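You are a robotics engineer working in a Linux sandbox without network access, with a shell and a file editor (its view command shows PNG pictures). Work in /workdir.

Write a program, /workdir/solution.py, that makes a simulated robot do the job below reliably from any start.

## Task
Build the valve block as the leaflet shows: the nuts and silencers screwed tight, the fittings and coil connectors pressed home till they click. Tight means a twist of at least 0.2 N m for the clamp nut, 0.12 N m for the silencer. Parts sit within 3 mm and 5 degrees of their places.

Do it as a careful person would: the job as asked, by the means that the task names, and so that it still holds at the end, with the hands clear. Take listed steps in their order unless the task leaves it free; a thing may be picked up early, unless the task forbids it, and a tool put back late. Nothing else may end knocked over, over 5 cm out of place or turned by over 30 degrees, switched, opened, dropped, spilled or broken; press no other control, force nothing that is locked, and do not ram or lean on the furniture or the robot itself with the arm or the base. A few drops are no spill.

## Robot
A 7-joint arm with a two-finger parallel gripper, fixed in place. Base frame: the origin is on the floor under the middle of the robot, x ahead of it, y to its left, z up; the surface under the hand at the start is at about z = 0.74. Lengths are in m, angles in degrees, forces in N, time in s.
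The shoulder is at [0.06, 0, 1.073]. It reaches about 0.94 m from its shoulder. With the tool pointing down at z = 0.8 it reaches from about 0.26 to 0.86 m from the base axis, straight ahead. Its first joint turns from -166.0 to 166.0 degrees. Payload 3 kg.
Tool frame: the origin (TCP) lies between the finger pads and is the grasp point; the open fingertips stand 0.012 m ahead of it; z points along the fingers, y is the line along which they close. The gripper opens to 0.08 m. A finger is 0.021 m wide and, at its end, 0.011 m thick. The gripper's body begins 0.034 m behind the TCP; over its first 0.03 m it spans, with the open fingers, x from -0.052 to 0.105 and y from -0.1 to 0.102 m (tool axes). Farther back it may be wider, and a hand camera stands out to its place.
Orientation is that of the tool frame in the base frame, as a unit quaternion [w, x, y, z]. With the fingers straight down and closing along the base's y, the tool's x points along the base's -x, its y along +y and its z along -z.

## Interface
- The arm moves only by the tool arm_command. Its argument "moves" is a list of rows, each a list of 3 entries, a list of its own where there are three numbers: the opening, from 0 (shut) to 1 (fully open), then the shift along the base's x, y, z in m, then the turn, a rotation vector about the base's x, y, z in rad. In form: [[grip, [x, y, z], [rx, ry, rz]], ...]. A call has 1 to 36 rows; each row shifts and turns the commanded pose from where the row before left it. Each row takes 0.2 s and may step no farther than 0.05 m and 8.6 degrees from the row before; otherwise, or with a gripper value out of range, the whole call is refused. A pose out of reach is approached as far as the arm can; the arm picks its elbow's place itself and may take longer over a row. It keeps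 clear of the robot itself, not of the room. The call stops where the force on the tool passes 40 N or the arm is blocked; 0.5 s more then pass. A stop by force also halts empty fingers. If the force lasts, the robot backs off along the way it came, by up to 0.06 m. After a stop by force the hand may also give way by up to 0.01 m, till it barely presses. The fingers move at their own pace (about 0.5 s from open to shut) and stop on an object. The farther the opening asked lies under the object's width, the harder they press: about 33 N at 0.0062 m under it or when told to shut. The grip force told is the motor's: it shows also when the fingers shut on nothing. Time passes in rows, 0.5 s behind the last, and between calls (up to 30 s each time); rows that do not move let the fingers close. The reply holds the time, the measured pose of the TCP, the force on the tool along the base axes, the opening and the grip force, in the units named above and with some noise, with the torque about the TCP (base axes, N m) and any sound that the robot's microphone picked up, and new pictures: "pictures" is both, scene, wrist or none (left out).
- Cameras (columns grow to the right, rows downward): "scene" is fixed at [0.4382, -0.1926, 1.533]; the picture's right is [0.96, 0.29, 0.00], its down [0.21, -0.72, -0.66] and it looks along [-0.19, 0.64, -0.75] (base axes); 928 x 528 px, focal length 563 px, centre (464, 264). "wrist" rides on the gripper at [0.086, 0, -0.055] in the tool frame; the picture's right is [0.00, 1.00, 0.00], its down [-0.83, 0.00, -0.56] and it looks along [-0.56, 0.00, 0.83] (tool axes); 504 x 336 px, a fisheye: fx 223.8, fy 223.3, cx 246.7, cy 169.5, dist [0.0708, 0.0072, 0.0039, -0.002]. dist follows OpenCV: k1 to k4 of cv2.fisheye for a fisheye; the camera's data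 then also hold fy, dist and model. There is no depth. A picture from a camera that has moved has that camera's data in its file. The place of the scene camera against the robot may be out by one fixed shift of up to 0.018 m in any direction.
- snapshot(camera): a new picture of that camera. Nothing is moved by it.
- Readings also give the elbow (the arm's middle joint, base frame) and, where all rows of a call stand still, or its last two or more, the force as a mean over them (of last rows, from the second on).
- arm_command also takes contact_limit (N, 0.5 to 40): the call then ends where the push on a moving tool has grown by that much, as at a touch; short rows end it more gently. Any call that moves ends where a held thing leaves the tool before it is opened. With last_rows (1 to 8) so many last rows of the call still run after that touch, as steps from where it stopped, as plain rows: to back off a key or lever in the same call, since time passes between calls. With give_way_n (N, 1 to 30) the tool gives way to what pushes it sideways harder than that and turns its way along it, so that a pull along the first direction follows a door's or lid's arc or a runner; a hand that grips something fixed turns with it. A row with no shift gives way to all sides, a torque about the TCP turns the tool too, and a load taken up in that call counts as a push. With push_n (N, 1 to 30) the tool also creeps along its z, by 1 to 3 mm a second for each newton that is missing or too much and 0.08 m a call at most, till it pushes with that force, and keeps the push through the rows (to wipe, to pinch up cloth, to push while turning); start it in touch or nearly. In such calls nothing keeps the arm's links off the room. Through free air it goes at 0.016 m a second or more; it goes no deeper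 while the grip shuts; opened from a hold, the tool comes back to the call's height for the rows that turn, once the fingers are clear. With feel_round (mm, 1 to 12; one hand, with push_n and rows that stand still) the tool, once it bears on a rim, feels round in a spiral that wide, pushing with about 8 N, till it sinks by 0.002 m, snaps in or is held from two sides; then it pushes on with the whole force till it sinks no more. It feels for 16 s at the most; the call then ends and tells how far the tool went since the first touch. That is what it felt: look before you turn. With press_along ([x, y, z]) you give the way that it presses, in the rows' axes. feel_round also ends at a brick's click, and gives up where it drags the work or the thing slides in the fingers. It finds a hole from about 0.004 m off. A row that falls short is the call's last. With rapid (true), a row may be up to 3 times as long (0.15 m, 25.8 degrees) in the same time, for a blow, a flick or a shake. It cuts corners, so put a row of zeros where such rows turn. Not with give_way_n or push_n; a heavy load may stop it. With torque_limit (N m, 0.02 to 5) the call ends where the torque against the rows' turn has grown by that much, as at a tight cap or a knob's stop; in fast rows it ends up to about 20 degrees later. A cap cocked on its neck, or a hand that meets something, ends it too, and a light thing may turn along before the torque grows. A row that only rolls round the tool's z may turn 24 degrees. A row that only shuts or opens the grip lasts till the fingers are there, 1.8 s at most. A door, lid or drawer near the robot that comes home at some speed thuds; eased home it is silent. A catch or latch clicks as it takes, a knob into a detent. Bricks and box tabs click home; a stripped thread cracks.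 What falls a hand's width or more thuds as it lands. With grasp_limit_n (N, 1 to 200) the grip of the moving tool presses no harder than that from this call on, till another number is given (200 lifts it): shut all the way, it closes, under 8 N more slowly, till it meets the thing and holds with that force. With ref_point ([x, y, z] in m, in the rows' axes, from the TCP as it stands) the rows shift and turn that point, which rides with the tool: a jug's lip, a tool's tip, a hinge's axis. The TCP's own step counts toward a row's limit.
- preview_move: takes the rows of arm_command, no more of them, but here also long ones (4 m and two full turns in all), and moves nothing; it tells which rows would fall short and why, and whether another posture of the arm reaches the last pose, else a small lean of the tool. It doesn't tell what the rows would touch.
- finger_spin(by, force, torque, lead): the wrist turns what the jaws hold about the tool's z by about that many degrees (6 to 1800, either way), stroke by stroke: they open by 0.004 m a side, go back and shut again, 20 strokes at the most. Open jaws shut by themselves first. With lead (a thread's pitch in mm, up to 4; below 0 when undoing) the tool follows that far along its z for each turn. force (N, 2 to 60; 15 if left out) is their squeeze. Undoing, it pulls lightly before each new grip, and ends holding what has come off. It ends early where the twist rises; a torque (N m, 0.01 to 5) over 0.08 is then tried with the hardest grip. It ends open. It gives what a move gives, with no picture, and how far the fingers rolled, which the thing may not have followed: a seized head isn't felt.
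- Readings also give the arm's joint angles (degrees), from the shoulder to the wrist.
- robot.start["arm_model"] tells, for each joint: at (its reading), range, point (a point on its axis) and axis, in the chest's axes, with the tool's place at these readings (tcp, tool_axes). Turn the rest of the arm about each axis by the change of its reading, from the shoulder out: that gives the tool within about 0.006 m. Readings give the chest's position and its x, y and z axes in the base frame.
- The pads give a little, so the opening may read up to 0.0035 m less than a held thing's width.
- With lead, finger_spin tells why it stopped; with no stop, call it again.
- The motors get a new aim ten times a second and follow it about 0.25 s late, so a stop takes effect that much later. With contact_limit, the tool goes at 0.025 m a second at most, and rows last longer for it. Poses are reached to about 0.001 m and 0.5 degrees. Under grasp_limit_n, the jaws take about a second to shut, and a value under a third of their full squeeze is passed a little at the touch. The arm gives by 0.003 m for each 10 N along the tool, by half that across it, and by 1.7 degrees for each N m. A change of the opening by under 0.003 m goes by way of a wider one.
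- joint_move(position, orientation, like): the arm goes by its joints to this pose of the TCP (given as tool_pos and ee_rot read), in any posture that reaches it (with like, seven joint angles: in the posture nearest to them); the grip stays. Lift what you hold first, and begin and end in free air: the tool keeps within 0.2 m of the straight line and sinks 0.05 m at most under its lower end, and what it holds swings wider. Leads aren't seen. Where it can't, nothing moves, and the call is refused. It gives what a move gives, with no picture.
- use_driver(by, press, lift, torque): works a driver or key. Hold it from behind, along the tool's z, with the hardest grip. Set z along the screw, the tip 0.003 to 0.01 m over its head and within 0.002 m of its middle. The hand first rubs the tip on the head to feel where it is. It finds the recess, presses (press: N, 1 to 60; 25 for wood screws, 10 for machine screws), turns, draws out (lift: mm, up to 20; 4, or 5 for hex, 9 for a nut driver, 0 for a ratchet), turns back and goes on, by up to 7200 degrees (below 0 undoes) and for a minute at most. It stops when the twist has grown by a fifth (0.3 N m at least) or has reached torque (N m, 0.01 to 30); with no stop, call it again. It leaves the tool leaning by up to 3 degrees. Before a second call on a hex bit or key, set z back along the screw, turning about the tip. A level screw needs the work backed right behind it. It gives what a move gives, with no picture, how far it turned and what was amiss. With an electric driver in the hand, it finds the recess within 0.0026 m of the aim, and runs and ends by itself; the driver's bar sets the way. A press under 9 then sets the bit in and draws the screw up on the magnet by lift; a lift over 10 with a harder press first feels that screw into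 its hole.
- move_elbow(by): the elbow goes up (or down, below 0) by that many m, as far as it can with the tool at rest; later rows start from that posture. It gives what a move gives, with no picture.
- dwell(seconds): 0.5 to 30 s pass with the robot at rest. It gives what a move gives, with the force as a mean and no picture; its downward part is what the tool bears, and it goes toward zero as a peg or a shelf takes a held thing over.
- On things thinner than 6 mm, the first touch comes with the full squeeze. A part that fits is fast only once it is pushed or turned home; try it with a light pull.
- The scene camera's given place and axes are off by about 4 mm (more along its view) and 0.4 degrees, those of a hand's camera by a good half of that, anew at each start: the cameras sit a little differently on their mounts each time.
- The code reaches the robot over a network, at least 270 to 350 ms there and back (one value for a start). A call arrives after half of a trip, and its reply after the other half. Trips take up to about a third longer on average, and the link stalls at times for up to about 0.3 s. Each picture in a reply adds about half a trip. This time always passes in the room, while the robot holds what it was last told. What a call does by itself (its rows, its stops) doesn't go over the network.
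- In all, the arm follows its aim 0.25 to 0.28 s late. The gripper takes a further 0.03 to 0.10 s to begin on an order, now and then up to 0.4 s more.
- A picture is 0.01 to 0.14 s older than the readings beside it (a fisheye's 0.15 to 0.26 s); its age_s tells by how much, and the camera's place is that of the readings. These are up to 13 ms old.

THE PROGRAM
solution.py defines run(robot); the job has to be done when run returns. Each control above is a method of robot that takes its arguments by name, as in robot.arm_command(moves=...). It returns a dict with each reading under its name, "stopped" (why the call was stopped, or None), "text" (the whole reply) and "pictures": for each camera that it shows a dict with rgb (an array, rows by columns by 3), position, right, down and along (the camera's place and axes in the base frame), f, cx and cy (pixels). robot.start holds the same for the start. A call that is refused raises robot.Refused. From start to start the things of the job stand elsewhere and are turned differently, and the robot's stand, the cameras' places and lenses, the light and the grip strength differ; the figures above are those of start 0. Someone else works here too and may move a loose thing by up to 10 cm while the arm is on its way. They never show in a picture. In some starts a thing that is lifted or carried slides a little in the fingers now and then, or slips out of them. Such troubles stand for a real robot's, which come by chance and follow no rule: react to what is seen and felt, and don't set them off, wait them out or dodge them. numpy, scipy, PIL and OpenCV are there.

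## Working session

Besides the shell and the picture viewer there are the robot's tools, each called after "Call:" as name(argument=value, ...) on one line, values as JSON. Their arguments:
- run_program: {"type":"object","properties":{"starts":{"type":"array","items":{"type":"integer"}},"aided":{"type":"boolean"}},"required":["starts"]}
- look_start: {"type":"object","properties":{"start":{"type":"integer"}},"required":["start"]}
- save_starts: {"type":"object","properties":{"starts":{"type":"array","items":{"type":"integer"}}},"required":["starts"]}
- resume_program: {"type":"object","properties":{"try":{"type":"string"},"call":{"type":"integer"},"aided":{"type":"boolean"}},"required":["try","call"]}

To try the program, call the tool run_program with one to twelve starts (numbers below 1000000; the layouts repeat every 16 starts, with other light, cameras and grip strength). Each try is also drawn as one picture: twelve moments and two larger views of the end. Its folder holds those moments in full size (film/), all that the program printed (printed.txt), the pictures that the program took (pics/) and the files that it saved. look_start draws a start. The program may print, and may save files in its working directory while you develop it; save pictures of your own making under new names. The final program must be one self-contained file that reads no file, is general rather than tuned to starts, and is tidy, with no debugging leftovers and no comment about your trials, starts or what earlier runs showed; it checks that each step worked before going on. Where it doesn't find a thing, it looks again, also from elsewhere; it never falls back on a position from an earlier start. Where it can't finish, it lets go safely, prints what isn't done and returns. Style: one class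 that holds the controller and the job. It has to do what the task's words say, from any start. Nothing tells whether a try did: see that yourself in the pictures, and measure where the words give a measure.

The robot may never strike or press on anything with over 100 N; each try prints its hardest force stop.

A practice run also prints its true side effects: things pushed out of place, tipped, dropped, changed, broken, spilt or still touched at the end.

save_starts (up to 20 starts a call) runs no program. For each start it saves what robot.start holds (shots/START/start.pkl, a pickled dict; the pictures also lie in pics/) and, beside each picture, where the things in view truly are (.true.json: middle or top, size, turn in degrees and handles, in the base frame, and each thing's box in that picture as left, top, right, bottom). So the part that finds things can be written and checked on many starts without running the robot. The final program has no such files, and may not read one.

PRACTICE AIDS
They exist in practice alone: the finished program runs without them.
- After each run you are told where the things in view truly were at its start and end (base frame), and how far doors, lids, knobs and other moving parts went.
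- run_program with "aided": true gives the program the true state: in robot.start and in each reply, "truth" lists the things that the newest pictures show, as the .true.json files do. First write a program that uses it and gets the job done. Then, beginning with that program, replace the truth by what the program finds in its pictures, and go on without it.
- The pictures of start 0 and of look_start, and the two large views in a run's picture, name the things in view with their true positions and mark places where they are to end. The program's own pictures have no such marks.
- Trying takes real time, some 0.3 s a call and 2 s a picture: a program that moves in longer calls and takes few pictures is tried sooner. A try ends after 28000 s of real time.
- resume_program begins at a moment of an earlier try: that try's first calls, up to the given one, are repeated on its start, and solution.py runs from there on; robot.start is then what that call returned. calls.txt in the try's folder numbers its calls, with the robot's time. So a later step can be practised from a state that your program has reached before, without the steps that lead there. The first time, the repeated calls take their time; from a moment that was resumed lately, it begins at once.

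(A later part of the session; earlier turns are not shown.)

```bash
cd /workdir; ls; ls src dev; wc -l src/*.py dev/*.py; cat src/a_geometry.py src/b_models.py
```

```text
dev
m.py
pics
runs
shots
solution.py
src
start0
dev:
ab.sh
base.py
calib.pkl
cam.py
core.py
data.py
e1.py
e2.py
e3.py
e4.py
fit0.py
layouts.pkl
layouts.py
lib.py
px.npy
sheet.py
t1.py
t2.py
t3.py
t4.py
t5.py
t6.py
t7.py
t8.py
t9.py
worlds.pkl
x0.pkl
x1.pkl

src:
a_geometry.py
b_models.py
c_vision0.py
d_vision1.py
e_vision2.py
  144 src/a_geometry.py
  135 src/b_models.py
   35 src/c_vision0.py
   78 src/d_vision1.py
  151 src/e_vision2.py
   59 dev/base.py
   36 dev/cam.py
  117 dev/core.py
    4 dev/data.py
   20 dev/e1.py
   42 dev/e2.py
   15 dev/e3.py
   51 dev/e4.py
   83 dev/fit0.py
   28 dev/layouts.py
   12 dev/lib.py
   12 dev/sheet.py
   13 dev/t1.py
   21 dev/t2.py
   28 dev/t3.py
   28 dev/t4.py
   51 dev/t5.py
   18 dev/t6.py
   11 dev/t7.py
   12 dev/t8.py
   43 dev/t9.py
 1247 total
"""Builds the valve block: silencers, fittings, valves, clamp bar, nuts, coil connectors.

Lengths are in mm and angles in degrees. Poses are 4 x 4 matrices in the base frame, lowered
so that the table top is z = 0. Things are modelled as sets of convex solids; the same models
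serve to find them in the pictures and to keep the hand clear of them.
"""
from functools import lru_cache
from itertools import product
from types import SimpleNamespace as Record

import cv2
import numpy as np
from scipy.spatial import ConvexHull
from scipy.spatial.transform import Rotation

TABLE_HEIGHT = 740.0
X, Y, Z = np.eye(3)
inv = np.linalg.inv


# Poses

def motion(steps):
    """Poses from rows of a shift and a rotation vector."""
    steps = np.asarray(steps, float)
    poses = np.tile(np.eye(4), steps.shape[:-1] + (1, 1))
    turns = Rotation.from_rotvec(steps[..., 3:].reshape(-1, 3), degrees=True).as_matrix()
    poses[..., :3, :3] = turns.reshape(steps.shape[:-1] + (3, 3))
    poses[..., :3, 3] = steps[..., :3]
    return poses


def shift(x=0.0, y=0.0, z=0.0):
    return motion(np.stack(np.broadcast_arrays(x, y, z, 0, 0, 0), -1))


def turn(axis, degrees):
    return motion(np.multiply.outer(degrees, np.r_[0, 0, 0, axis]))


def apply(poses, points):
    """Points moved by a pose, or by each of several poses."""
    moved = points @ np.swapaxes(poses[..., :3, :3], -1, -2)
    return moved + (poses[..., None, :3, 3] if np.ndim(points) > 1 else poses[..., :3, 3])


def spin(start, goal):
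    """Rotation vector from one orientation to another, in base axes."""
    change = goal[..., :3, :3] @ np.swapaxes(start[..., :3, :3], -1, -2)
    return Rotation.from_matrix(change).as_rotvec(degrees=True)


def length(vectors):
    return np.linalg.norm(vectors, axis=-1)


def unit(vectors):
    return vectors / (length(vectors)[..., None] + 1e-9)


def down(x, y, z, yaw, tilt=0.0):
    """Tool pose with the fingers down; the camera is behind the yaw, and rises with the tilt."""
    return shift(x, y, z) @ turn(Z, yaw) @ turn(Y, 180 + np.asarray(tilt))


# Solids and shapes

def solid(colour, corners):
    """Convex solid with its bounding planes, triangles, and edges with the faces that meet there."""
    corners = np.array(corners, float)
    hull = ConvexHull(corners)
    face, side = np.nonzero(hull.neighbors > np.arange(len(hull.simplices))[:, None])
    meeting = hull.equations[np.c_[face, hull.neighbors[face, side]], :3]
    ends = corners[hull.simplices[face[:, None], (side[:, None] + [1, 2]) % 3]]
    bent = (meeting[:, 0] * meeting[:, 1]).sum(1) < 0.9999
    return Record(colour=colour, corners=corners, edges=ends[bent], meeting=meeting[bent],
                  planes=np.unique(hull.equations.round(5), axis=0).astype(np.float32),
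                  triangles=corners[hull.simplices], normals=hull.equations[:, :3])


def box(colour, width, depth, low, high, x=0.0, y=0.0):
    spans = (x - width / 2, x + width / 2), (y - depth / 2, y + depth / 2), (low, high)
    return solid(colour, list(product(*spans)))


def rod(colour, radius, low, high, x=0.0, y=0.0, sides=16, top=None):
    angles = np.arange(sides) * 2 * np.pi / sides
    ring = np.c_[np.cos(angles), np.sin(angles), np.zeros(sides)]
    return solid(colour, np.r_[ring * radius + [x, y, low], ring * (top or radius) + [x, y, high]])


def entry(body, eye, rays):
    """How far from the eye each ray enters a solid; infinite where it misses."""
    slope = np.tensordot(body.planes[:, :3], rays, (1, -1)) + np.float32(1e-12)
    eye = np.reshape(eye, (1,) * (rays.ndim - eye.ndim) + eye.shape)
    reach = -np.moveaxis(eye @ body.planes[:, :3].T + body.planes[:, 3], -1, 0) / slope
    near, far = (reach * (slope < 0)).max(0), (reach + np.float32(1e20) * (slope < 0)).min(0)
    return np.where((0 < near) & (near < far), near, np.inf)


def in_sight(solids, points, eye):
    """Which points no solid hides from the eye."""
    rays = (points - eye).astype(np.float32)
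    distance = length(rays)
    rays, eye = rays / distance[..., None], eye.astype(np.float32)
    return np.all([entry(body, eye, rays) > distance - 0.4 for body in solids], 0)


def edge_points(solids, step):
    """Points along the edges, with their directions, adjoining faces and shares of length."""
    edges = np.concatenate([body.edges for body in solids])
    ways = edges[:, 1] - edges[:, 0]
    counts = np.ceil(length(ways) / step).astype(int)
    index = np.repeat(np.arange(len(edges)), counts)
    along = np.concatenate([(np.arange(count) + 0.5) / count for count in counts])
    return Record(points=edges[index, 0] + along[:, None] * ways[index], ways=unit(ways)[index],
                  meeting=np.concatenate([body.meeting for body in solids])[index],
                  size=(length(ways) / counts)[index])


def edges_in_sight(solids, edges, eye):
    """Which edge points show: sharp edges in front, and the outline of round faces."""
    facing = ((eye - edges.points)[..., None, :] * edges.meeting).sum(-1) > 0
    smooth = (edges.meeting[:, 0] * edges.meeting[:, 1]).sum(1) > 0.8
    shown = np.where(smooth, facing[..., 0] != facing[..., 1], facing.any(-1))
    return shown & in_sight(solids, edges.points, eye)


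def face_points(solids, count):
    """Points strewn over the faces. Small solids tell the most, so they get more than their share."""
    chance = np.random.default_rng(0)
    areas = [length(np.cross(*(body.triangles[:, 1:] - body.triangles[:, :1]).swapaxes(0, 1))) / 2
             for body in solids]
    shares = np.array([area.sum() for area in areas])
    shares = shares * (shares.max() / shares).clip(max=8) ** 0.5
    columns = []
    for body, area, share in zip(solids, areas, shares):
        number = int(np.ceil(count * share / shares.sum()))
        picked = np.searchsorted(area.cumsum(), (np.arange(number) + 0.5) / number * area.sum())
        points = np.einsum('nk,nkd->nd', chance.dirichlet([1, 1, 1], number), body.triangles[picked])
        columns.append((points, body.normals[picked], np.full(number, share / number),
                        np.full(number, SHADE[body.colour])))
    points, normals, size, colour = map(np.concatenate, zip(*columns))
    return Record(points=points, normals=normals, size=size, colour=colour)


# Colours as seen against the table's: log red over green, log blue over green, log brightness.
# Each is a list of clusters, given by their middle and their spread.
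PALE_BLUE = (0.0, 0.01, 0.0), (0.024, 0.06, 0.5)
ALUMINIUM = (0.14, -0.08, 0.15), (0.05, 0.09, 0.45)
COLOURS = {
    'table': [PALE_BLUE],
    'wall': [((-0.6, 0.9, -0.9), (0.4, 0.3, 0.6))],
    'red': [((1.0, -0.08, -0.78), (0.28, 0.13, 0.4))],
    'green': [((-0.6, -0.44, -0.85), (0.2, 0.15, 0.4))],
    'blue': [((-0.37, 0.38, -0.76), (0.13, 0.11, 0.35))],
    'cyan': [((-0.4, 0.22, -0.1), (0.14, 0.07, 0.3))],
    'orange': [((0.55, -0.8, -0.3), (0.1, 0.26, 0.45))],
    'brass': [((0.31, -0.63, -0.4), (0.09, 0.22, 0.6))],
    'bronze': [((0.29, -0.28, -0.24), (0.06, 0.1, 0.4))],
    'wood': [((0.31, -0.37, -0.3), (0.06, 0.1, 0.55))],
    'black': [((0.07, -0.02, -1.1), (0.1, 0.09, 0.3))],
    'dark': [((0.11, -0.05, -0.7), (0.05, 0.07, 0.4))],
    'grey': [((0.11, -0.07, -0.2), (0.045, 0.06, 0.35))],
    'light': [ALUMINIUM],
    'mirror': [PALE_BLUE, ALUMINIUM, ((0.06, 0.25, -0.2), (0.06, 0.18, 0.35))],
    'unknown': [],
}
SHADE = {name: index for index, name in enumerate(COLOURS)}

BLOCK_TOP = 31.2
STATIONS = {'blue valve': -54, 'green valve': -18, 'blanking block': 18, 'red valve': 54}
SILENCER_PORTS = (-121.3, -29.4), (121.3, -29.4)
FITTING_PORTS = (-54, -34), (-18, -34), (54, -34)
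STUDS = (-96, 10), (96, 10)


def manifold_solids():
    top = BLOCK_TOP
    solids = [box('light', 276, 100, 7.3, top), box('dark', 296, 114, 0, 7.3),
              rod('brass', 6.1, top, top + 0.6, 18, -34, sides=6)]
    solids += [rod('grey', 5, top, top + 0.05, *port) for port in SILENCER_PORTS + FITTING_PORTS]
    for x in STATIONS.values():
        solids += [rod('black', 6.1, top, top + 0.05, x, 2), rod('brass', 4.6, top, top + 7.8, x, 2, top=2.8),
                   rod('black', 4.7, top, top + 0.05, x, 30), rod('brass', 3.2, top, top + 6.2, x, 30, top=2.5)]
    for stud in STUDS:
        solids += [rod('light', 6.4, top, 57.7, *stud, sides=6), rod('light', 2.9, 57.7, 80.2, *stud)]
    return solids


def block_solids(colour):
    return [box(colour, 22, 56, 0, 26.2), rod('black', 5, -0.1, 0, y=-14), rod('black', 3.6, -0.1, 0, y=14)]


def valve_solids(colour):
    return block_solids(colour) + [
        box('black', 20.8, 20.9, 26.2, 39.7, y=17.3), box('light', 10, 10, 39.7, 45.8, y=17.1),
        rod('brass', 2.6, 26.2, 26.3, y=-22, sides=12)]


@lru_cache
def hand_solids(opening):
    """The fingers, the gripper's body, its camera and the wrist, in the tool's frame."""
    def taper(*levels):
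        return solid('unknown', [(x * half, y, z) for half, inner, outer, z in levels
                                 for x in (-1, 1) for y in (inner, outer)])

    def level(side, half, inner, outer, z):
        return half, side * (opening / 2 + inner), side * (opening / 2 + outer), z

    fingers = [taper(*(level(side, *sizes) for sizes in levels)) for side in (-1, 1) for levels in (
        [(10.5, 0, 11, 12), (10.5, 0, 15.5, -7)],
        [(10.5, 5, 15.5, -7), (13, 12, 30, -24), (16, 8, 31, -34)])]
    return fingers + [taper((21, -102, 102, -34), (31, -104, 104, -60), (31, -104, 104, -108)),
                      box('unknown', 36, 30, -108, -53, x=90), box('unknown', 60, 30, -108, -75, x=50),
                      box('unknown', 24, 42, -108, -50, x=-41), rod('unknown', 48, -220, -108, sides=8)]


def sight_lines(count):
    """Directions spread evenly over a sphere."""
    height, angle = 1 - (2 * np.arange(count) + 1) / count, np.arange(count) * np.pi * (3 - 5 ** 0.5)
    return np.c_[np.sqrt(1 - height ** 2)[:, None] * np.c_[np.cos(angle), np.sin(angle)], height]


SIGHTS = sight_lines(200)


def probe(shape, eyes, count):
    """For each eye: points on the faces and edges that it sees, the faces' colours, and the worth of both."""
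    faces, edges, eyes = shape.faces, shape.edges, eyes[:, None]
    facing = (unit(eyes - faces.points) * faces.normals).sum(-1).clip(0)
    areas = facing * faces.size * in_sight(shape.solids, faces.points, eyes)
    lengths = edges_in_sight(shape.solids, edges, eyes) * edges.size * (3 + shape.radius / 20)
    lots = (np.arange(count) + 0.5) / count
    spots, lines = (np.array([np.searchsorted(row, lots * row[-1]) for row in weights.cumsum(1)])
                    for weights in (areas, lengths))
    points = np.concatenate([faces.points[spots], edges.points[lines], (edges.points + edges.ways)[lines]], 1)
    return np.float32(points.swapaxes(1, 2)), faces.colour[spots], np.c_[areas.sum(1), lengths.sum(1)]


def make_shape(solids, key, rests=(), step=2.0, is_round=False, slopes=False):
    """A thing's model, with its key colour and the ways it can rest besides upright."""
    corners = np.concatenate([body.corners for body in solids])
    middle, half = (corners.min(0) + corners.max(0)) / 2, np.ptp(corners, axis=0) / 2
    rests = np.array([np.eye(4)] + [turn(*rest) for rest in rests]) @ shift(*-middle)
    rests[:, 2, 3] -= apply(rests, corners)[..., 2].min(1)
    shape = Record(solids=solids, corners=corners, middle=middle, radius=length(half), is_round=is_round, slopes=slopes,
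                   marks=middle + np.outer([1, -1], Z * length(half) if is_round else half), rests=rests,
                   faces=face_points(solids, 600), edges=edge_points(solids, step), key=SHADE[key])
    eyes = middle + SIGHTS * (150 + shape.radius)
    shape.probes = [np.concatenate(column) for column in zip(*(probe(shape, some, 40) for some in np.split(eyes, 20)))]
    return shape


def make_shapes():
    """All things on the table, in the order in which they are looked for."""
    block_rests = (Y, 90), (Y, -90), (X, 90), (X, -90)
    round_rests = (Y, 90), (Y, 180)
    sheet = solid('light', list(product((-210, 210), (-2, 2), (0, 328))) @ turn(X, 36)[:3, :3])
    return {
        'manifold': make_shape(manifold_solids(), 'light', step=4),
        'leaflet': make_shape([sheet], 'light', step=5),
        'holder': make_shape([box('dark', 92, 136, 0, 17)], 'dark', step=4),
        'clamp bar': make_shape([box('dark', 215.7, 15.9, 0, 9.7)]
                                + [rod('black', 3.5, -0.1, 9.8, x) for x, _ in STUDS], 'dark', [(X, 90)], slopes=True),
        'rest': make_shape([box('wood', 9.5, 44, 0, 12, -70), box('wood', 9.5, 44, 0, 12, 70),
                            box('wood', 130, 11.5, 0, 4)], 'wood'),
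        **{f'{colour} valve': make_shape(valve_solids(colour), colour, [*block_rests, (X, 157)])
           for colour in ('red', 'green', 'blue')},
        'silencer': make_shape([rod('brass', 3.5, 0, 9), rod('black', 12.2, 9, 24.3),
                                rod('bronze', 10.1, 24.3, 46.5, top=8.1)], 'bronze', [*round_rests, (Y, 100)], is_round=True),
        'nut': make_shape([rod('orange', 13.4, 0, 15.5), rod('brass', 5, 15.5, 15.6),
                           rod('black', 3.3, -0.1, 15.7)], 'orange', round_rests, is_round=True),
        'connector': make_shape([box('grey', 21.5, 21.5, 0, 21.4), rod('orange', 5.7, 21.4, 26),
                                 box('black', 12, 12, -0.1, 0)], 'grey', round_rests),
        'fitting': make_shape([rod('mirror', 3.5, 0, 10.5), rod('mirror', 7, 10.5, 29.1), rod('cyan', 7, 29.1, 31.9),
                               rod('blue', 2.9, 31.9, 32)], 'cyan', round_rests, is_round=True),
        'blanking block': make_shape(block_solids('mirror'), 'mirror', [*block_rests, (Y, 180)]),
    }
```

```bash
cd /workdir; cat src/c_vision0.py src/d_vision1.py src/e_vision2.py
```

```text
def project(view, points):
    """Pixels, as column + 1j * row, of points given in the camera's frame."""
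    right, below, ahead = np.moveaxis(points, -1, 0)
    if view.lens is None:
        scale = 1 / np.maximum(ahead, 1)
    else:
        radius = np.sqrt(right * right + below * below) + 1e-6
        angle = np.minimum(np.arctan2(radius, ahead), 1.6)
        scale = angle * np.polyval(view.lens, angle * angle) / radius
    return right * scale * view.focal[0] + view.centre[0] + 1j * (below * scale * view.focal[1] + view.centre[1])


@lru_cache
def pixel_rays(size, focal, centre, lens):
    """Direction of every pixel in the camera's frame."""
    flat = (np.stack(np.indices(size)[::-1], -1) - centre) / focal
    radius = length(flat) + 1e-9
    angle = np.arctan(radius) if lens is None else radius
    for _ in range(0 if lens is None else 8):
        angle = radius / np.polyval(lens, angle ** 2)
    return np.dstack([flat * (np.sin(angle) / radius)[..., None], np.cos(angle)]).astype(np.float32)


def make_view(picture, tool, opening):
    axes = np.transpose([picture['right'], picture['down'], picture['along']])
    pose = shift(*np.multiply(picture['position'], 1000) - TABLE_HEIGHT * Z)
    pose[:3, :3] = Rotation.from_matrix(axes).as_matrix()
    lens = (*picture['dist'][::-1], 1.0) if 'dist' in picture else None
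    focal, centre = (picture['f'], picture.get('fy', picture['f'])), (picture['cx'] - 0.5, picture['cy'] - 0.5)
    image = cv2.GaussianBlur(picture['rgb'].astype(np.float32), (0, 0), 0.6)
    rays = pixel_rays(image.shape[:2], focal, centre, lens)
    return Record(image=image, given=pose, pose=pose, tool=tool, opening=opening, rays=rays,
                  lens=lens and np.float32(lens), focal=focal, centre=centre)


def pixel_index(view, pixels):
    """Flat index of the nearest pixels; outside the picture, that of its rim."""
    height, width = view.image.shape[:2]
    rows, columns = (pixels.imag + 0.5).astype(np.int32), (pixels.real + 0.5).astype(np.int32)
    return rows.clip(0, height - 1) * width + columns.clip(0, width - 1)


def paint(view, solids, pose):
    """Adds solids to what the view is expected to show."""
    local = inv(view.pose) @ pose
    eye, axes = inv(local)[:3, 3].astype(np.float32), local[:3, :3].astype(np.float32)
    for body in solids:
        along = np.linspace(body.edges[:, 0], body.edges[:, 1], 7).reshape(-1, 3)
        points = apply(local, along)
        if points[:, 2].max() > 0:
            pixels = project(view, points)
            window = tuple(slice(max(int(line.min()) - 3, 0), max(int(line.max()) + 4, 0))
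                           for line in (pixels.imag, pixels.real))
            depth = entry(body, eye, view.rays[window] @ axes)
            nearer = depth < view.depth[window]
            view.depth[window][nearer] = depth[nearer]
            view.expected[window][nearer] = SHADE[body.colour]


def find_edges(view, pixels, normals, span):
    """Offset along each normal to the clearest edge nearby, and how clear that is."""
    offsets = np.arange(-span - 1, span + 1.01, 0.25)
    path = pixels[:, None] + offsets * normals[:, None]
    profile = cv2.remap(view.image, np.float32(path.real), np.float32(path.imag), cv2.INTER_CUBIC)
    slope, offsets = length(profile[:, 4:] - profile[:, :-4]), offsets[3:-3]
    before, here, after = slope[:, :-2], slope[:, 1:-1], slope[:, 2:]
    peaks = np.sqrt(here) * (here >= before) * (here > after) * np.exp(-0.5 * (offsets / span) ** 2)
    best = np.arange(len(pixels)), peaks.argmax(1)
    fine = 0.125 * (before - after)[best] / np.minimum((before + after - 2 * here)[best], -1e-6)
    return offsets[best[1]] + fine.clip(-0.25, 0.25), (here[best] / 12).clip(0, 1) * (peaks[best] > 1)


def align(shape, pose, views, spread, axes=np.eye(4), spans=(3, 2, 1.5, 1.5), mount=(1e-3,) * 6):
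    """Fits a shape's edges to those in the views.

    The spread tells how far the pose may shift and turn along the given axes, the mount the same
    for the camera on the hand. Returns the pose, the camera's correction and the share that fits.
    """
    pivot = axes.copy()
    pivot[:3, 3] = apply(pose, shape.middle)
    stiffness = np.diag((0.7 / np.maximum(np.r_[spread, mount], 1e-3)) ** 2)
    state, share = np.zeros(12), 0.0
    for span in spans:
        states = state + np.r_[np.zeros((1, 12)), 0.02 * np.eye(12)]
        poses = pivot @ motion(states[:, :6]) @ inv(pivot) @ pose
        slopes, misses, weights = [np.zeros((0, 12))], [[]], [[]]
        for view in views:
            local = inv(view.pose @ motion(states[:, 6:])) @ poses
            points = apply(local[0], shape.edges.points)
            shown = length(points) < view.depth.ravel()[pixel_index(view, project(view, points))] - 0.5
            shown &= edges_in_sight(shape.solids, shape.edges, inv(local[0])[:3, 3])
            if shown.any():
                pixels = project(view, apply(local, shape.edges.points[shown]))
                ahead = project(view, apply(local[0], (shape.edges.points + shape.edges.ways)[shown]))
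                normals = 1j * np.exp(1j * np.angle(ahead - pixels[0]))
                offsets, clearness = find_edges(view, pixels[0], normals, span)
                slopes.append(((pixels[1:] - pixels[0]) / normals).real.T / 0.02)
                misses.append(offsets)
                weights.append([clearness * shape.edges.size[shown], shape.edges.size[shown]])
        if len(slopes) == 1:
            break
        slopes, misses = np.concatenate(slopes), np.concatenate(misses)
        weights, sizes = np.concatenate(weights[1:], 1)
        step = np.zeros(12)
        for _ in range(8):
            trust = weights / (1 + ((misses - slopes @ step) / (0.25 * span)) ** 2) / 2
            step = np.linalg.solve(slopes.T @ (slopes * trust[:, None]) + stiffness,
                                   slopes.T @ (trust * misses) - stiffness @ state)
        state = state + step
        share = weights[abs(misses - slopes @ step) < 0.6].sum() / sizes.sum()
    return pivot @ motion(state[:6]) @ inv(pivot) @ pose, motion(state[6:]), share


def tones(image):
    logs = np.log(image)
    return np.stack([logs[..., 0] - logs[..., 1], logs[..., 2] - logs[..., 1], logs.mean(-1)], -1)


def pale_blue(view):
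    """Pixels that are pale blue beside the greys of the room."""
    red, blue, bright = np.moveaxis(tones(cv2.GaussianBlur(view.image, (0, 0), 1.5) + 10), -1, 0)
    pale = (blue - red < 0.7) & (bright > np.percentile(bright, 90) - 1.1)
    return (pale & (abs(red - np.percentile(red[pale], 75) + 0.17) < 0.08)
            & (abs(blue - np.percentile(blue[pale], 25) - 0.2) < 0.13))


def read_colours(view, table):
    """Rates each pixel for each colour, given pixels most of which show the table."""
    pixels = view.image[table]
    redness = tones(pixels + 10)[:, 0]
    reference = np.median(pixels[abs(redness - np.percentile(redness, 30)) < 0.04], 0)
    relative = view.image / reference + 0.08
    seen = tones(relative).reshape(-1, 3).T.copy()
    view.fit = np.zeros((len(COLOURS), seen.shape[1]), np.float16)
    for index, clusters in enumerate(COLOURS.values()):
        for middle, spread in np.float32(clusters):
            distance = (((seen - middle[:, None]) / spread[:, None]) ** 2).sum(0)
            view.fit[index] = np.maximum(view.fit[index], 1 / (1 + (distance / 5) ** 2))
    view.fit[SHADE['unknown']] = 0.7
    across, along = (cv2.Sobel(np.log(relative), -1, *order, scale=1 / 8) for order in ((1, 0), (0, 1)))
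    xx, yy, xy = (cv2.GaussianBlur((one * other).sum(-1), (0, 0), 0.7).ravel()
                  for one, other in ((across, across), (along, along), (across, along)))
    view.grain = ((yy - xx - 2j * xy) / (xx + yy + 0.03 ** 2)).astype(np.complex64)


def score(shape, poses, views, fine=True):
    """Rates poses by colours and edges: how much they explain, what share of the most, and that most."""
    total, possible = np.zeros((2, len(poses)))
    for view in views:
        local = (inv(view.pose) @ poses).astype(np.float32)
        middle = apply(local, shape.middle)
        rows = np.flatnonzero(middle[:, 2] + shape.radius > 0.4 * length(middle))
        if not len(rows):
            continue
        local, middle = local[rows, :3], middle[rows]
        towards = -(middle[:, None] @ local[..., :3])[:, 0]
        sight = (towards @ SIGHTS.T).argmax(1)
        points, colours, worth = (probe(shape, shape.middle + towards, 300) if fine
                                  else (column[sight] for column in shape.probes))
        points, count = local[..., :3] @ points + local[..., 3:], colours.shape[1]
        pixels = project(view, points.swapaxes(1, 2)).reshape(-1, 3, count)
        index = pixel_index(view, pixels[:, :2])
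        distance = np.sqrt((points[..., :2 * count] ** 2).sum(1)).reshape(-1, 2, count)
        weights = (distance < view.depth.take(index) - 0.5) / count
        weights *= (worth * (200 / length(middle)).clip(max=1.5)[:, None])[..., None]
        spots, ways = index[:, 0], pixels[:, 2] - pixels[:, 1]
        gains = view.fit[colours, spots] - view.fit[view.expected.take(spots), spots]
        agreement = (view.grain.take(index[:, 1]) * ways.conj() / (ways + 1e-6)).real
        total[rows] += (weights[:, 0] * gains + weights[:, 1] * agreement).sum(1)
        possible[rows] += weights.sum((1, 2))
    quality = total / (possible + 100)
    return Record(merit=total * abs(quality), quality=quality, seen=possible / shape.probes[2].sum(1).mean())


def guesses(shape, views, count, chance):
    """Resting poses that put the shape's key colour on pixels which show it and are not yet explained."""
    keyed = shape.faces.points[shape.faces.colour == shape.key]
    found = []
    for view in views:
        rays = view.rays.reshape(-1, 3) @ view.pose[:3, :3].T
        eye, depth, expected = view.pose[:3, 3], view.depth.ravel(), view.expected.ravel()
        gain = view.fit[shape.key] - np.take_along_axis(view.fit, expected[None], 0)[0]
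        pixels = np.flatnonzero((gain > 0.4) & (expected != SHADE['unknown']) & (rays[:, 2] < -0.3))
        pixels = pixels[eye[2] + rays[pixels, 2] * depth[pixels] < BLOCK_TOP + 1]
        if len(pixels):
            pixels = chance.choice(pixels, count // len(views))
            poses = turn(Z, chance.uniform(0, 360, len(pixels))) @ chance.choice(shape.rests, len(pixels))
            poses[:, 2, 3] += (eye[2] + rays[pixels, 2] * depth[pixels]).clip(0) * (chance.random(len(pixels)) < 0.5)
            points = np.einsum('nij,nj->ni', poses[:, :3], np.c_[chance.choice(keyed, len(pixels)), np.ones(len(pixels))])
            poses[:, :3, 3] += eye + rays[pixels] * ((points[:, 2] - eye[2]) / rays[pixels, 2])[:, None] - points
            found.append(poses)
    return np.concatenate([np.zeros((0, 4, 4))] + found)


def level_axes(poses):
    """Level frames headed along the first axis of each pose that lies flat."""
    flat = np.where(abs(poses[..., 2:3, 0]) < 0.7, poses[..., :2, 0], poses[..., :2, 2])
    return turn(Z, np.degrees(np.arctan2(flat[..., 1], flat[..., 0])))


def evolve(shape, poses, views, spread, chance, axes=None, rounds=5, keep=3, brood=30):
    """Improves poses by random steps that shrink; returns the best distinct ones, best first."""
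    merits = score(shape, poses, views, fine=False).merit
    for age in range(rounds + 1):
        order = np.argsort(-merits)
        marks = apply(poses[order], shape.marks)
        alive, free = [], np.ones(len(order), bool)
        while free.any() and len(alive) < max(keep * 0.75 ** age, min(keep, 5)):
            alive.append(free.argmax())
            free &= length(marks - marks[alive[-1]]).max(1) > min(0.6 * shape.radius, 15) * 0.85 ** age
        poses, merits = poses[order[alive]], merits[order[alive]]
        if age < rounds:
            parents = np.repeat(poses, brood, 0)
            pivots = level_axes(parents) if axes is None else np.tile(axes, (len(parents), 1, 1))
            pivots[:, :3, 3] = apply(parents, shape.middle)
            steps = chance.laplace(size=(len(parents), 6)) * (chance.random((len(parents), 6)) < 0.65)
            young = pivots @ motion(steps * spread * 0.72 ** age) @ inv(pivots) @ parents
            poses = np.concatenate([poses, young])
            merits = np.concatenate([merits, score(shape, young, views, fine=False).merit])
    return poses


def slides(shape, reach):
    """Spread for a thing that lies flat; the clamp bar may also slope along its length."""
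    swing = np.degrees(reach / shape.radius)
    return np.array([2 * reach, reach, reach, 0, swing, swing] if shape.slopes else [reach, reach, 0, 0, 0, swing])


def settle(shape, poses, views, spread, chance, axes=None, **effort):
    """The best pose near the given ones, fitted to the edges, with its rating."""
    poses = evolve(shape, poses, views, spread, chance, axes, **effort)[:2]
    spans = (2, 1.5) if shape.radius < 60 else (6, 3, 2, 1.5)
    poses = np.array([align(shape, pose, views, spread, level_axes(pose) if axes is None else axes, spans)[0]
                      for pose in poses])
    rating = score(shape, poses, views)
    best = rating.merit.argmax()
    return Record(pose=poses[best], **{name: values[best] for name, values in vars(rating).items()})


def identify(shape, near, views, chance):
    """Decides how a thing lies at a place: in one of its resting poses, or else propped up on something."""
    middle, floor = apply(near, shape.middle), max(apply(near, shape.corners)[:, 2].min(), 0)
    headings = shift(middle[0], middle[1]) @ level_axes(near) @ turn(Z, np.arange(0, 360, 180 if shape.slopes else 30))
    found = [settle(shape, shift(z=height) @ headings @ rest, views, slides(shape, 3 + shape.radius / 50), chance, keep=5)
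             for rest in shape.rests for height in ({0, floor} if floor > 3 else {0})]
    found[0].merit *= 1.04
    best = max(found, key=lambda match: match.merit)
    if len(shape.rests) > 1:
        spread = np.r_[2, 2, 3, np.degrees([3 / shape.radius] * 3)]
        propped = settle(shape, np.array([match.pose for match in found]), views, spread, chance, brood=60)
        if propped.merit > 1.12 * best.merit:
            return propped
    return best


def search(shape, views, chance):
    """The likeliest place of a thing among what the views show and is not yet explained."""
    poses = guesses(shape, views, 2500, chance)
    if not len(poses):
        return None
    poses = evolve(shape, poses, views, slides(shape, 1.5 + shape.radius / 12), chance, rounds=7, keep=50, brood=10)
    return identify(shape, poses[score(shape, poses, views).merit.argmax()], views, chance)
```

```bash
cd /workdir; cat dev/core.py dev/e2.py dev/lib.py dev/data.py dev/t9.py dev/ab.sh
```

```text
import numpy as np, pickle, time, os, cv2
from scipy.spatial.transform import Rotation
X, Y, Z = np.eye(3)
def shift(x=0.0, y=0.0, z=0.0):
    pose = np.eye(4); pose[:3, 3] = x, y, z
    return pose
def turn(axis, degrees):
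    pose = np.eye(4); pose[:3, :3] = Rotation.from_rotvec(np.multiply(axis, degrees), degrees=True).as_matrix()
    return pose
def apply(pose, points):
    return points @ pose[:3, :3].T + pose[:3, 3]
inv = np.linalg.inv
DOWN = np.diag([-1.0, 1, -1, 1])
def down(x, y, z, yaw, tilt=0):
    return shift(x, y, z) @ turn(Z, yaw) @ DOWN @ turn(Y, tilt)

class Core:
    def __init__(self, robot):
        self.robot = robot
        self.now = robot.start
        self.aim = self.tool
        self.opening = self.now['width'] * 1000
        model = robot.start['arm_model']
        chest = np.array(robot.start['chest position']) * 1000
        self.rest = np.array(model['at']); self.limits = np.array(model['range'])
        self.pivots = np.array(model['point']) * 1000 + chest
        self.axes = np.array(model['axis']); self.axes /= np.linalg.norm(self.axes, axis=1, keepdims=True)
        self.rest_tool = self.tool
        self.shots = []; self.truth = robot.start.get('truth'); self.loud = False
    @property
    def tool(self):
        pose = shift(*np.multiply(self.now['tool_pos'], 1000))
        pose[:3, :3] = Rotation.from_quat(self.now['ee_rot'], scalar_first=True).as_matrix()
        return pose
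    def links(self, q):
        pose = np.tile(np.eye(4), (len(q), 1, 1)); out = []
        for j in range(7):
            step = np.tile(np.eye(4), (len(q), 1, 1))
            step[:, :3, :3] = Rotation.from_rotvec(np.outer(q[:, j] - self.rest[j], self.axes[j]), degrees=True).as_matrix()
            step[:, :3, 3] = self.pivots[j] - step[:, :3, :3] @ self.pivots[j]
            pose = pose @ step; out.append(pose)
        return np.stack(out, 1)
    def posture(self, poses):
        poses = np.reshape(poses, (-1, 4, 4))
        wrist = poses[:, :3, 3] - 200 * poses[:, :3, 2] - self.pivots[0]
        azimuth = np.degrees(np.arctan2(wrist[:, 1], wrist[:, 0]))
        yaw = np.degrees(np.arctan2(poses[:, 1, 1] * 0 - poses[:, 0, 1] - poses[:, 1, 0], poses[:, 1, 1] - poses[:, 0, 0]))
        q = np.tile([0.0, 15, 0, 120, 0, 45, 0], (len(poses), 1)); q[:, 0] = azimuth; q[:, 6] = azimuth - yaw
        free = [0, 1, 3, 4, 5, 6]
        for _ in range(25):
            links = self.links(q); tool = links[:, 6] @ self.rest_tool
            miss = np.c_[poses[:, :3, 3] - tool[:, :3, 3], 300 * Rotation.from_matrix(poses[:, :3, :3] @ tool[:, :3, :3].transpose(0, 2, 1)).as_rotvec()]
            axes = np.einsum('njab,jb->nja', links[..., :3, :3], self.axes)
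            pivots = np.einsum('njab,jb->nja', links[..., :3, :3], self.pivots) + links[..., :3, 3]
            J = np.concatenate([np.cross(axes, tool[:, None, :3, 3] - pivots), 300 * axes], 2)[:, free]
            step = np.linalg.solve(J @ J.transpose(0, 2, 1) + 100 * np.eye(6), J @ miss[..., None])[..., 0]
            q[:, free] += np.degrees(step / np.maximum(1, abs(step).max(1, keepdims=True) / 0.4))
            q[:, :6] = q[:, :6].clip(*self.limits[:6].T)
        middle = self.limits[6].mean()
        q[:, 6] = (q[:, 6] - middle + 180) % 360 - 180 + middle
        return q, np.linalg.norm(miss, axis=1) < 1
    def call(self, name, say=False, **args):
        reply = getattr(self.robot, name)(**args)
        if 'tool_pos' in reply: self.now = reply
        if reply.get('truth'): self.truth = reply['truth']
        if say or self.loud or reply.get('stopped'):
            print('##', name, {a: b for a, b in args.items() if a not in ('moves', 'position', 'orientation', 'like')}, ' | '.join(l.replace("the force on the tool changed by as much as was asked; the commanded pose now lies on the row's line, as far along as the tool got", 'TOUCH') for l in reply['text'].split('\n') if not l.startswith(('chest', 'elbow', 'pictures', 'joints allow', 'stops so', 'joint angles', 'ee_rot'))))
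        return reply
    def follow(self, poses, **limits):
        for first in range(0, len(poses), 36):
            begin = self.aim; rows = []
            for pose in poses[first:first + 36]:
                rows.append([float(np.clip(self.opening / 80, 0, 1)), ((pose[:3, 3] - self.aim[:3, 3]) / 1000).tolist(), Rotation.from_matrix(pose[:3, :3] @ self.aim[:3, :3].T).as_rotvec().tolist()])
                self.aim = pose
            reply = self.call('arm_command', moves=rows, **limits)
            if reply['stopped'] or 'push_n' in limits:
                if 'contact_limit' in limits or 'push_n' in limits:
                    way = self.aim[:3, 3] - begin[:3, 3] if 'contact_limit' in limits else self.aim[:3, 2]
                    way = way / np.linalg.norm(way)
                    self.aim = shift(*way * (way @ (self.tool[:3, 3] - self.aim[:3, 3]))) @ self.aim
                    if 'torque_limit' in limits: self.aim[:3, :3] = self.tool[:3, :3]
                else: self.aim = self.tool
            if reply['stopped']: break
        return reply
    def glide(self, goal, speed=150, rate=40, **limits):
        spin = Rotation.from_matrix(goal[:3, :3] @ self.aim[:3, :3].T).as_rotvec(degrees=True)
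        way = goal[:3, 3] - self.aim[:3, 3]
        n = int(np.ceil(max(np.linalg.norm(way) / speed, np.linalg.norm(spin) / rate, 0.01) / 0.2))
        poses = []
        for s in np.arange(1, n + 1) / n:
            pose = turn(spin, s) @ self.aim; pose[:3, 3] = self.aim[:3, 3] + s * way; poses.append(pose)
        return self.follow(poses, **limits)
    def travel(self, goal, **k):
        q, ok = self.posture([self.aim, goal]); way = goal[:3, 3] - self.aim[:3, 3]
        n = int(np.ceil(max(np.linalg.norm(way) / 28, abs(q[1] - q[0]).max() / 5, abs((q[1] - q[0])[0] - (q[1] - q[0])[6]) / 5, 1)))
        s = (1 - np.cos(np.pi * np.arange(1, n + 1) / n)) / 2
        poses = self.links(q[0] + s[:, None] * (q[1] - q[0]))[:, 6] @ self.rest_tool
        poses[:, :3, 3] = self.aim[:3, 3] + s[:, None] * way; poses[-1] = goal
        return self.follow(list(poses), **k)
    def swing(self, goal):
        q, ok = self.posture(goal); assert ok[0]
        r = self.call('joint_move', position=(goal[:3, 3] / 1000).tolist(), orientation=Rotation.from_matrix(goal[:3, :3]).as_quat(scalar_first=True).tolist(), like=q[0].tolist())
        self.aim = self.tool if r['stopped'] else goal
        return r
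    def grip(self, mm, rows=1, **k):
        self.opening = mm
        return self.follow([self.aim] * rows, **k)
    def snap(self, tag, cam='wrist'):
        r = self.call('snapshot', camera=cam); pic = dict(r['pictures'][cam])
        pic.update(tag=tag, cam=cam, tool=self.tool, width=self.now['width'], truth=r.get('truth'), q=self.now['joint angles'], t=self.now['t'])
        self.shots.append(pic); return pic
    def save(self): pickle.dump(self.shots, open('shots.pkl', 'wb'))
    def things(self, name): return [t for t in self.truth if t['name'] == name]
    def err(self): return (self.tool[:3, 3] - self.aim[:3, 3]).round(1)
    def tell(self, name):
        self.snap(name); print('   ', name, [(t['centre'], t['yaw'], t['tilt']) for t in self.things(name) if np.linalg.norm(np.multiply(t['centre'][:2], 1000) - self.tool[:2, 3]) < 30])
    def up(self, z, **k): return self.glide(shift(z=z - self.aim[2, 3]) @ self.aim, **k)
def run(robot):
    b=Core(robot); H=771.2; variant=int(os.getcwd().split('start')[-1])//16
    M=shift(407.05,356.8,0)@turn(Z,-45)
    def pick(x,y,h,yaw,w,hold=None):
        b.up(max(880,b.aim[2,3])); b.opening=w; b.swing(down(x,y,880,yaw)); b.up(740+h+25); b.up(740+h,speed=25,contact_limit=5)
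        b.grip(0,say=True); off=inv(b.tool)@down(x,y,740+h,yaw); assert not b.up(880)['stopped']; return shift(-off[0,3],0,0)
    def put(x,y,h,yaw,off,tag,depth,pushes=(6,12)):
        g=M@down(x,y,h,yaw)@off
        b.travel(shift(z=880-h)@g); b.up(h+depth+12); b.up(h+depth+2,speed=15); print('over err',b.err()); b.snap(tag+' over')
        b.up(h-3,speed=10,contact_limit=4,say=True); print('touch err',b.err())
        for F in pushes: b.grip(0,4,push_n=F,say=True)
        print('   above seat %.1f'%(b.tool[2,3]-h))
    def leave(w,name):
        b.up(b.aim[2,3]+b.now['force'][2]*0.3); b.grip(w,say=True); b.tell(name); b.up(880)
    def yaw(): R=b.tool; return np.degrees(np.arctan2(-R[0,1],R[1,1])).round(1)
    def roll(deg,rate,**k):
        n=int(np.ceil(abs(deg)/rate/0.2)); a=b.aim.copy(); r=b.follow([a@turn(Z,deg*(i+1)/n) for i in range(n)],**k)
        print('   roll',deg,'yaw',yaw(),'q7',r['joint angles'][6],'z',b.tool[2,3].round(1),'err',b.err(),'F',r['force'],'T',r['torque'],'w',r['width'],'t',r['t'],(r['stopped'] or '')[:150],r.get('heard','')); return r
    def strokes(name,w,T,n,span,rate,floor):
        z=b.tool[2,3]
        for k in range(n):
            r=roll(span,rate,push_n=3,torque_limit=T); z=max(floor,z-span/360)
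            b.tell(name)
            if r['stopped']:
                b.aim[:3,:3]=b.tool[:3,:3]
                for j in range(8): roll(2,10)
                b.tell(name)
                for j in range(3): roll(8,20)
                b.tell(name)
                return
            b.grip(w); b.up(z); roll(-span,115); b.grip(0)
    b.swing(down(420,330,980,45))
    if variant%2==0:
        o=pick(723,294,29,45,50); put(121.3,-29.4,764+29,173,o,'sil',7,pushes=(4,)); b.tell('silencer'); strokes('silencer',32,0.1,18,100,60,793)
    else:
        o=pick(314,538,22,-17,75); put(-54,16,H+22,0,o,'valve',8); leave(70,'solenoid valve')
        o=pick(530,554,19,20,45); b.tell('coil connector'); put(-54,33.3,H+40+19,0,o,'conn',7,pushes=(6,10)); leave(36,'coil connector')
        o=pick(526+8*.669,429-8*.743,25,-48,36); b.grip(0,5,say=True); b.tell('clamp bar')
        put(8,10,H+26+13,0,o,'bar',26); b.tell('clamp bar'); leave(26,'clamp bar')
        o=pick(695,402,15,45,50); put(96,10,807.5+15,225,o,'nut',15,pushes=(4,)); b.tell('clamp nut')
        strokes('clamp nut',36,0.12,14,240,100,825.5)
    b.save()
import sys,pickle,glob,time; sys.path.insert(0,'/workdir/dev')
from data import *
def src(*names):
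    g=globals()
    for n in names: exec(compile(open(f'/workdir/src/{n}.py').read(),f'/workdir/src/{n}.py','exec'),g)
    return {k:v for k,v in g.items() if not k.startswith("__")}
def low(T):
    T=T.copy(); T[2,3]-=740; return T
def sheet(ims,cols,name='/workdir/pics/s.png'):
    ims=list(ims)
    while len(ims)%cols: ims.append(ims[0]*0)
    cv2.imwrite(name,np.vstack([np.hstack(ims[k:k+cols]) for k in range(0,len(ims),cols)]))
import pickle,glob,numpy as np
RUNS={n:f'/workdir/runs/016_start{n}' for n in range(8)}
RUNS.update({n%16:f'/workdir/runs/017_start{n}' for n in (8,9,10,27,12,13,14,31)})
def load(n): return pickle.load(open(RUNS[n]+'/shots.pkl','rb'))
from lib import *
globals().update(src('a_geometry','b_models','c_vision0','d_vision1','e_vision2'))
CAL=pickle.load(open('calib.pkl','rb'))
NAME={'blanking block':'blanking block','clamp bar':'clamp bar','clamp nut':'nut','silencer':'silencer','push-in fitting':'fitting','coil connector':'connector','parts holder':'holder','wooden rest':'rest','solenoid valve':'valve','leaflet':'leaflet','valve manifold':'manifold'}
def truths(shots):
    T=[]
    for s in shots:
        for t in s['truth'] or []:
            if t['name'] in NAME and not any(u['name']==t['name'] and length(np.subtract(u['centre'],t['centre']))<0.008 for u in T): T.append(t)
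    return T
def prep(s,mount,M):
    v=make_view(s,low(s['tool']),s['width']*1000); v.pose=v.given@mount
    v.depth=np.full(v.image.shape[:2],1e4,np.float32); v.expected=np.full(v.depth.shape,SHADE['unknown'],np.uint8)
    paint(v,hand_solids(round(v.opening))[:5],v.tool)
    rim=cv2.dilate((s['rgb'].max(2)<3).astype(np.uint8)*(v.rays[...,2]<0.6),np.ones((9,9))); rim[:3]=rim[-3:]=rim[:,:3]=rim[:,-3:]=1; v.depth[rim>0]=0
    paint(v,[box('table',708,560,-20,-3,y=163)],M); paint(v,SH['manifold'].solids,M); read_colours(v,v.expected==0)
    return v
t=time.time(); SH=make_shapes(); print('shapes',time.time()-t)
COUNT={'silencer':2,'nut':2,'connector':3,'fitting':3}
def overlay(v,things,sc=1.25):
    im=cv2.resize(v.image.astype(np.uint8)[:,:,::-1],None,fx=sc,fy=sc,interpolation=cv2.INTER_CUBIC)
    for nm,P in things:
        sh=SH[nm]; L=inv(v.pose)@P; ok=edges_in_sight(sh.solids,sh.edges,inv(L)[:3,3])
        for q in (project(v,apply(L,sh.edges.points[ok]))+.5+.5j)*sc:
            if 0<=q.real<im.shape[1] and 0<=q.imag<im.shape[0]: im[int(q.imag),int(q.real)]=(0,255,0)
    return im
def run(n,tag):
    S=load(n); M,mount=CAL[n]; A=[s for s in S if s['tag'][0]==tag and not (n==1 and s['tag']=='A1')]; t0=time.time(); V=[prep(s,mount,M) for s in A]; T=truths(A)
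    chance=np.random.default_rng(0); things=[]; line=f'{n}{tag} prep {time.time()-t0:.1f}'
    for nm,sh in list(SH.items())[1:]:
        for k in range(COUNT.get(nm,1)):
            m=search(sh,V,chance)
            if m is None: line+=' none '+nm; continue
            P=m.pose; c=apply(P,sh.middle)
            cand=[(length(np.array(t['centre'])*1000-[0,0,740]-c),t) for t in T if NAME[t['name']] in nm]; e,tt=min(cand,key=lambda x:x[0]) if cand else (-1,dict(tilt=-99))
            tilt=np.degrees(np.arccos(P[2,2].clip(-1,1))); bad=e>3 or abs(tilt-tt['tilt'])>12
            line+=f" {nm[:4]} {m.quality:.2f}"+(f'(s{m.seen:.1f})' if m.seen<1 and nm!='leaflet' else '')+(f"[e{e:.0f} t{tilt:.0f}/{tt['tilt']}]" if bad else '')
            things.append((nm,P))
            for v in V: paint(v,sh.solids,P)
    print(line,f'{time.time()-t0:.0f}s',flush=True); return V,things
if __name__=='__main__':
    for n in eval(sys.argv[1]): V,th=run(n,sys.argv[2])
    sheet([overlay(v,th) for v in V],3)
export OMP_NUM_THREADS=1; (python3 t9.py "range(16)" A > /tmp/A.txt &  python3 t9.py "range(16)" B > /tmp/B.txt; wait); cat /tmp/A.txt /tmp/B.txt | sed 's/\[e-1 t0\/-99\]//g; s/0\.\([0-9][0-9]\)/\1/g; s/prep [0-9.]*//'
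```

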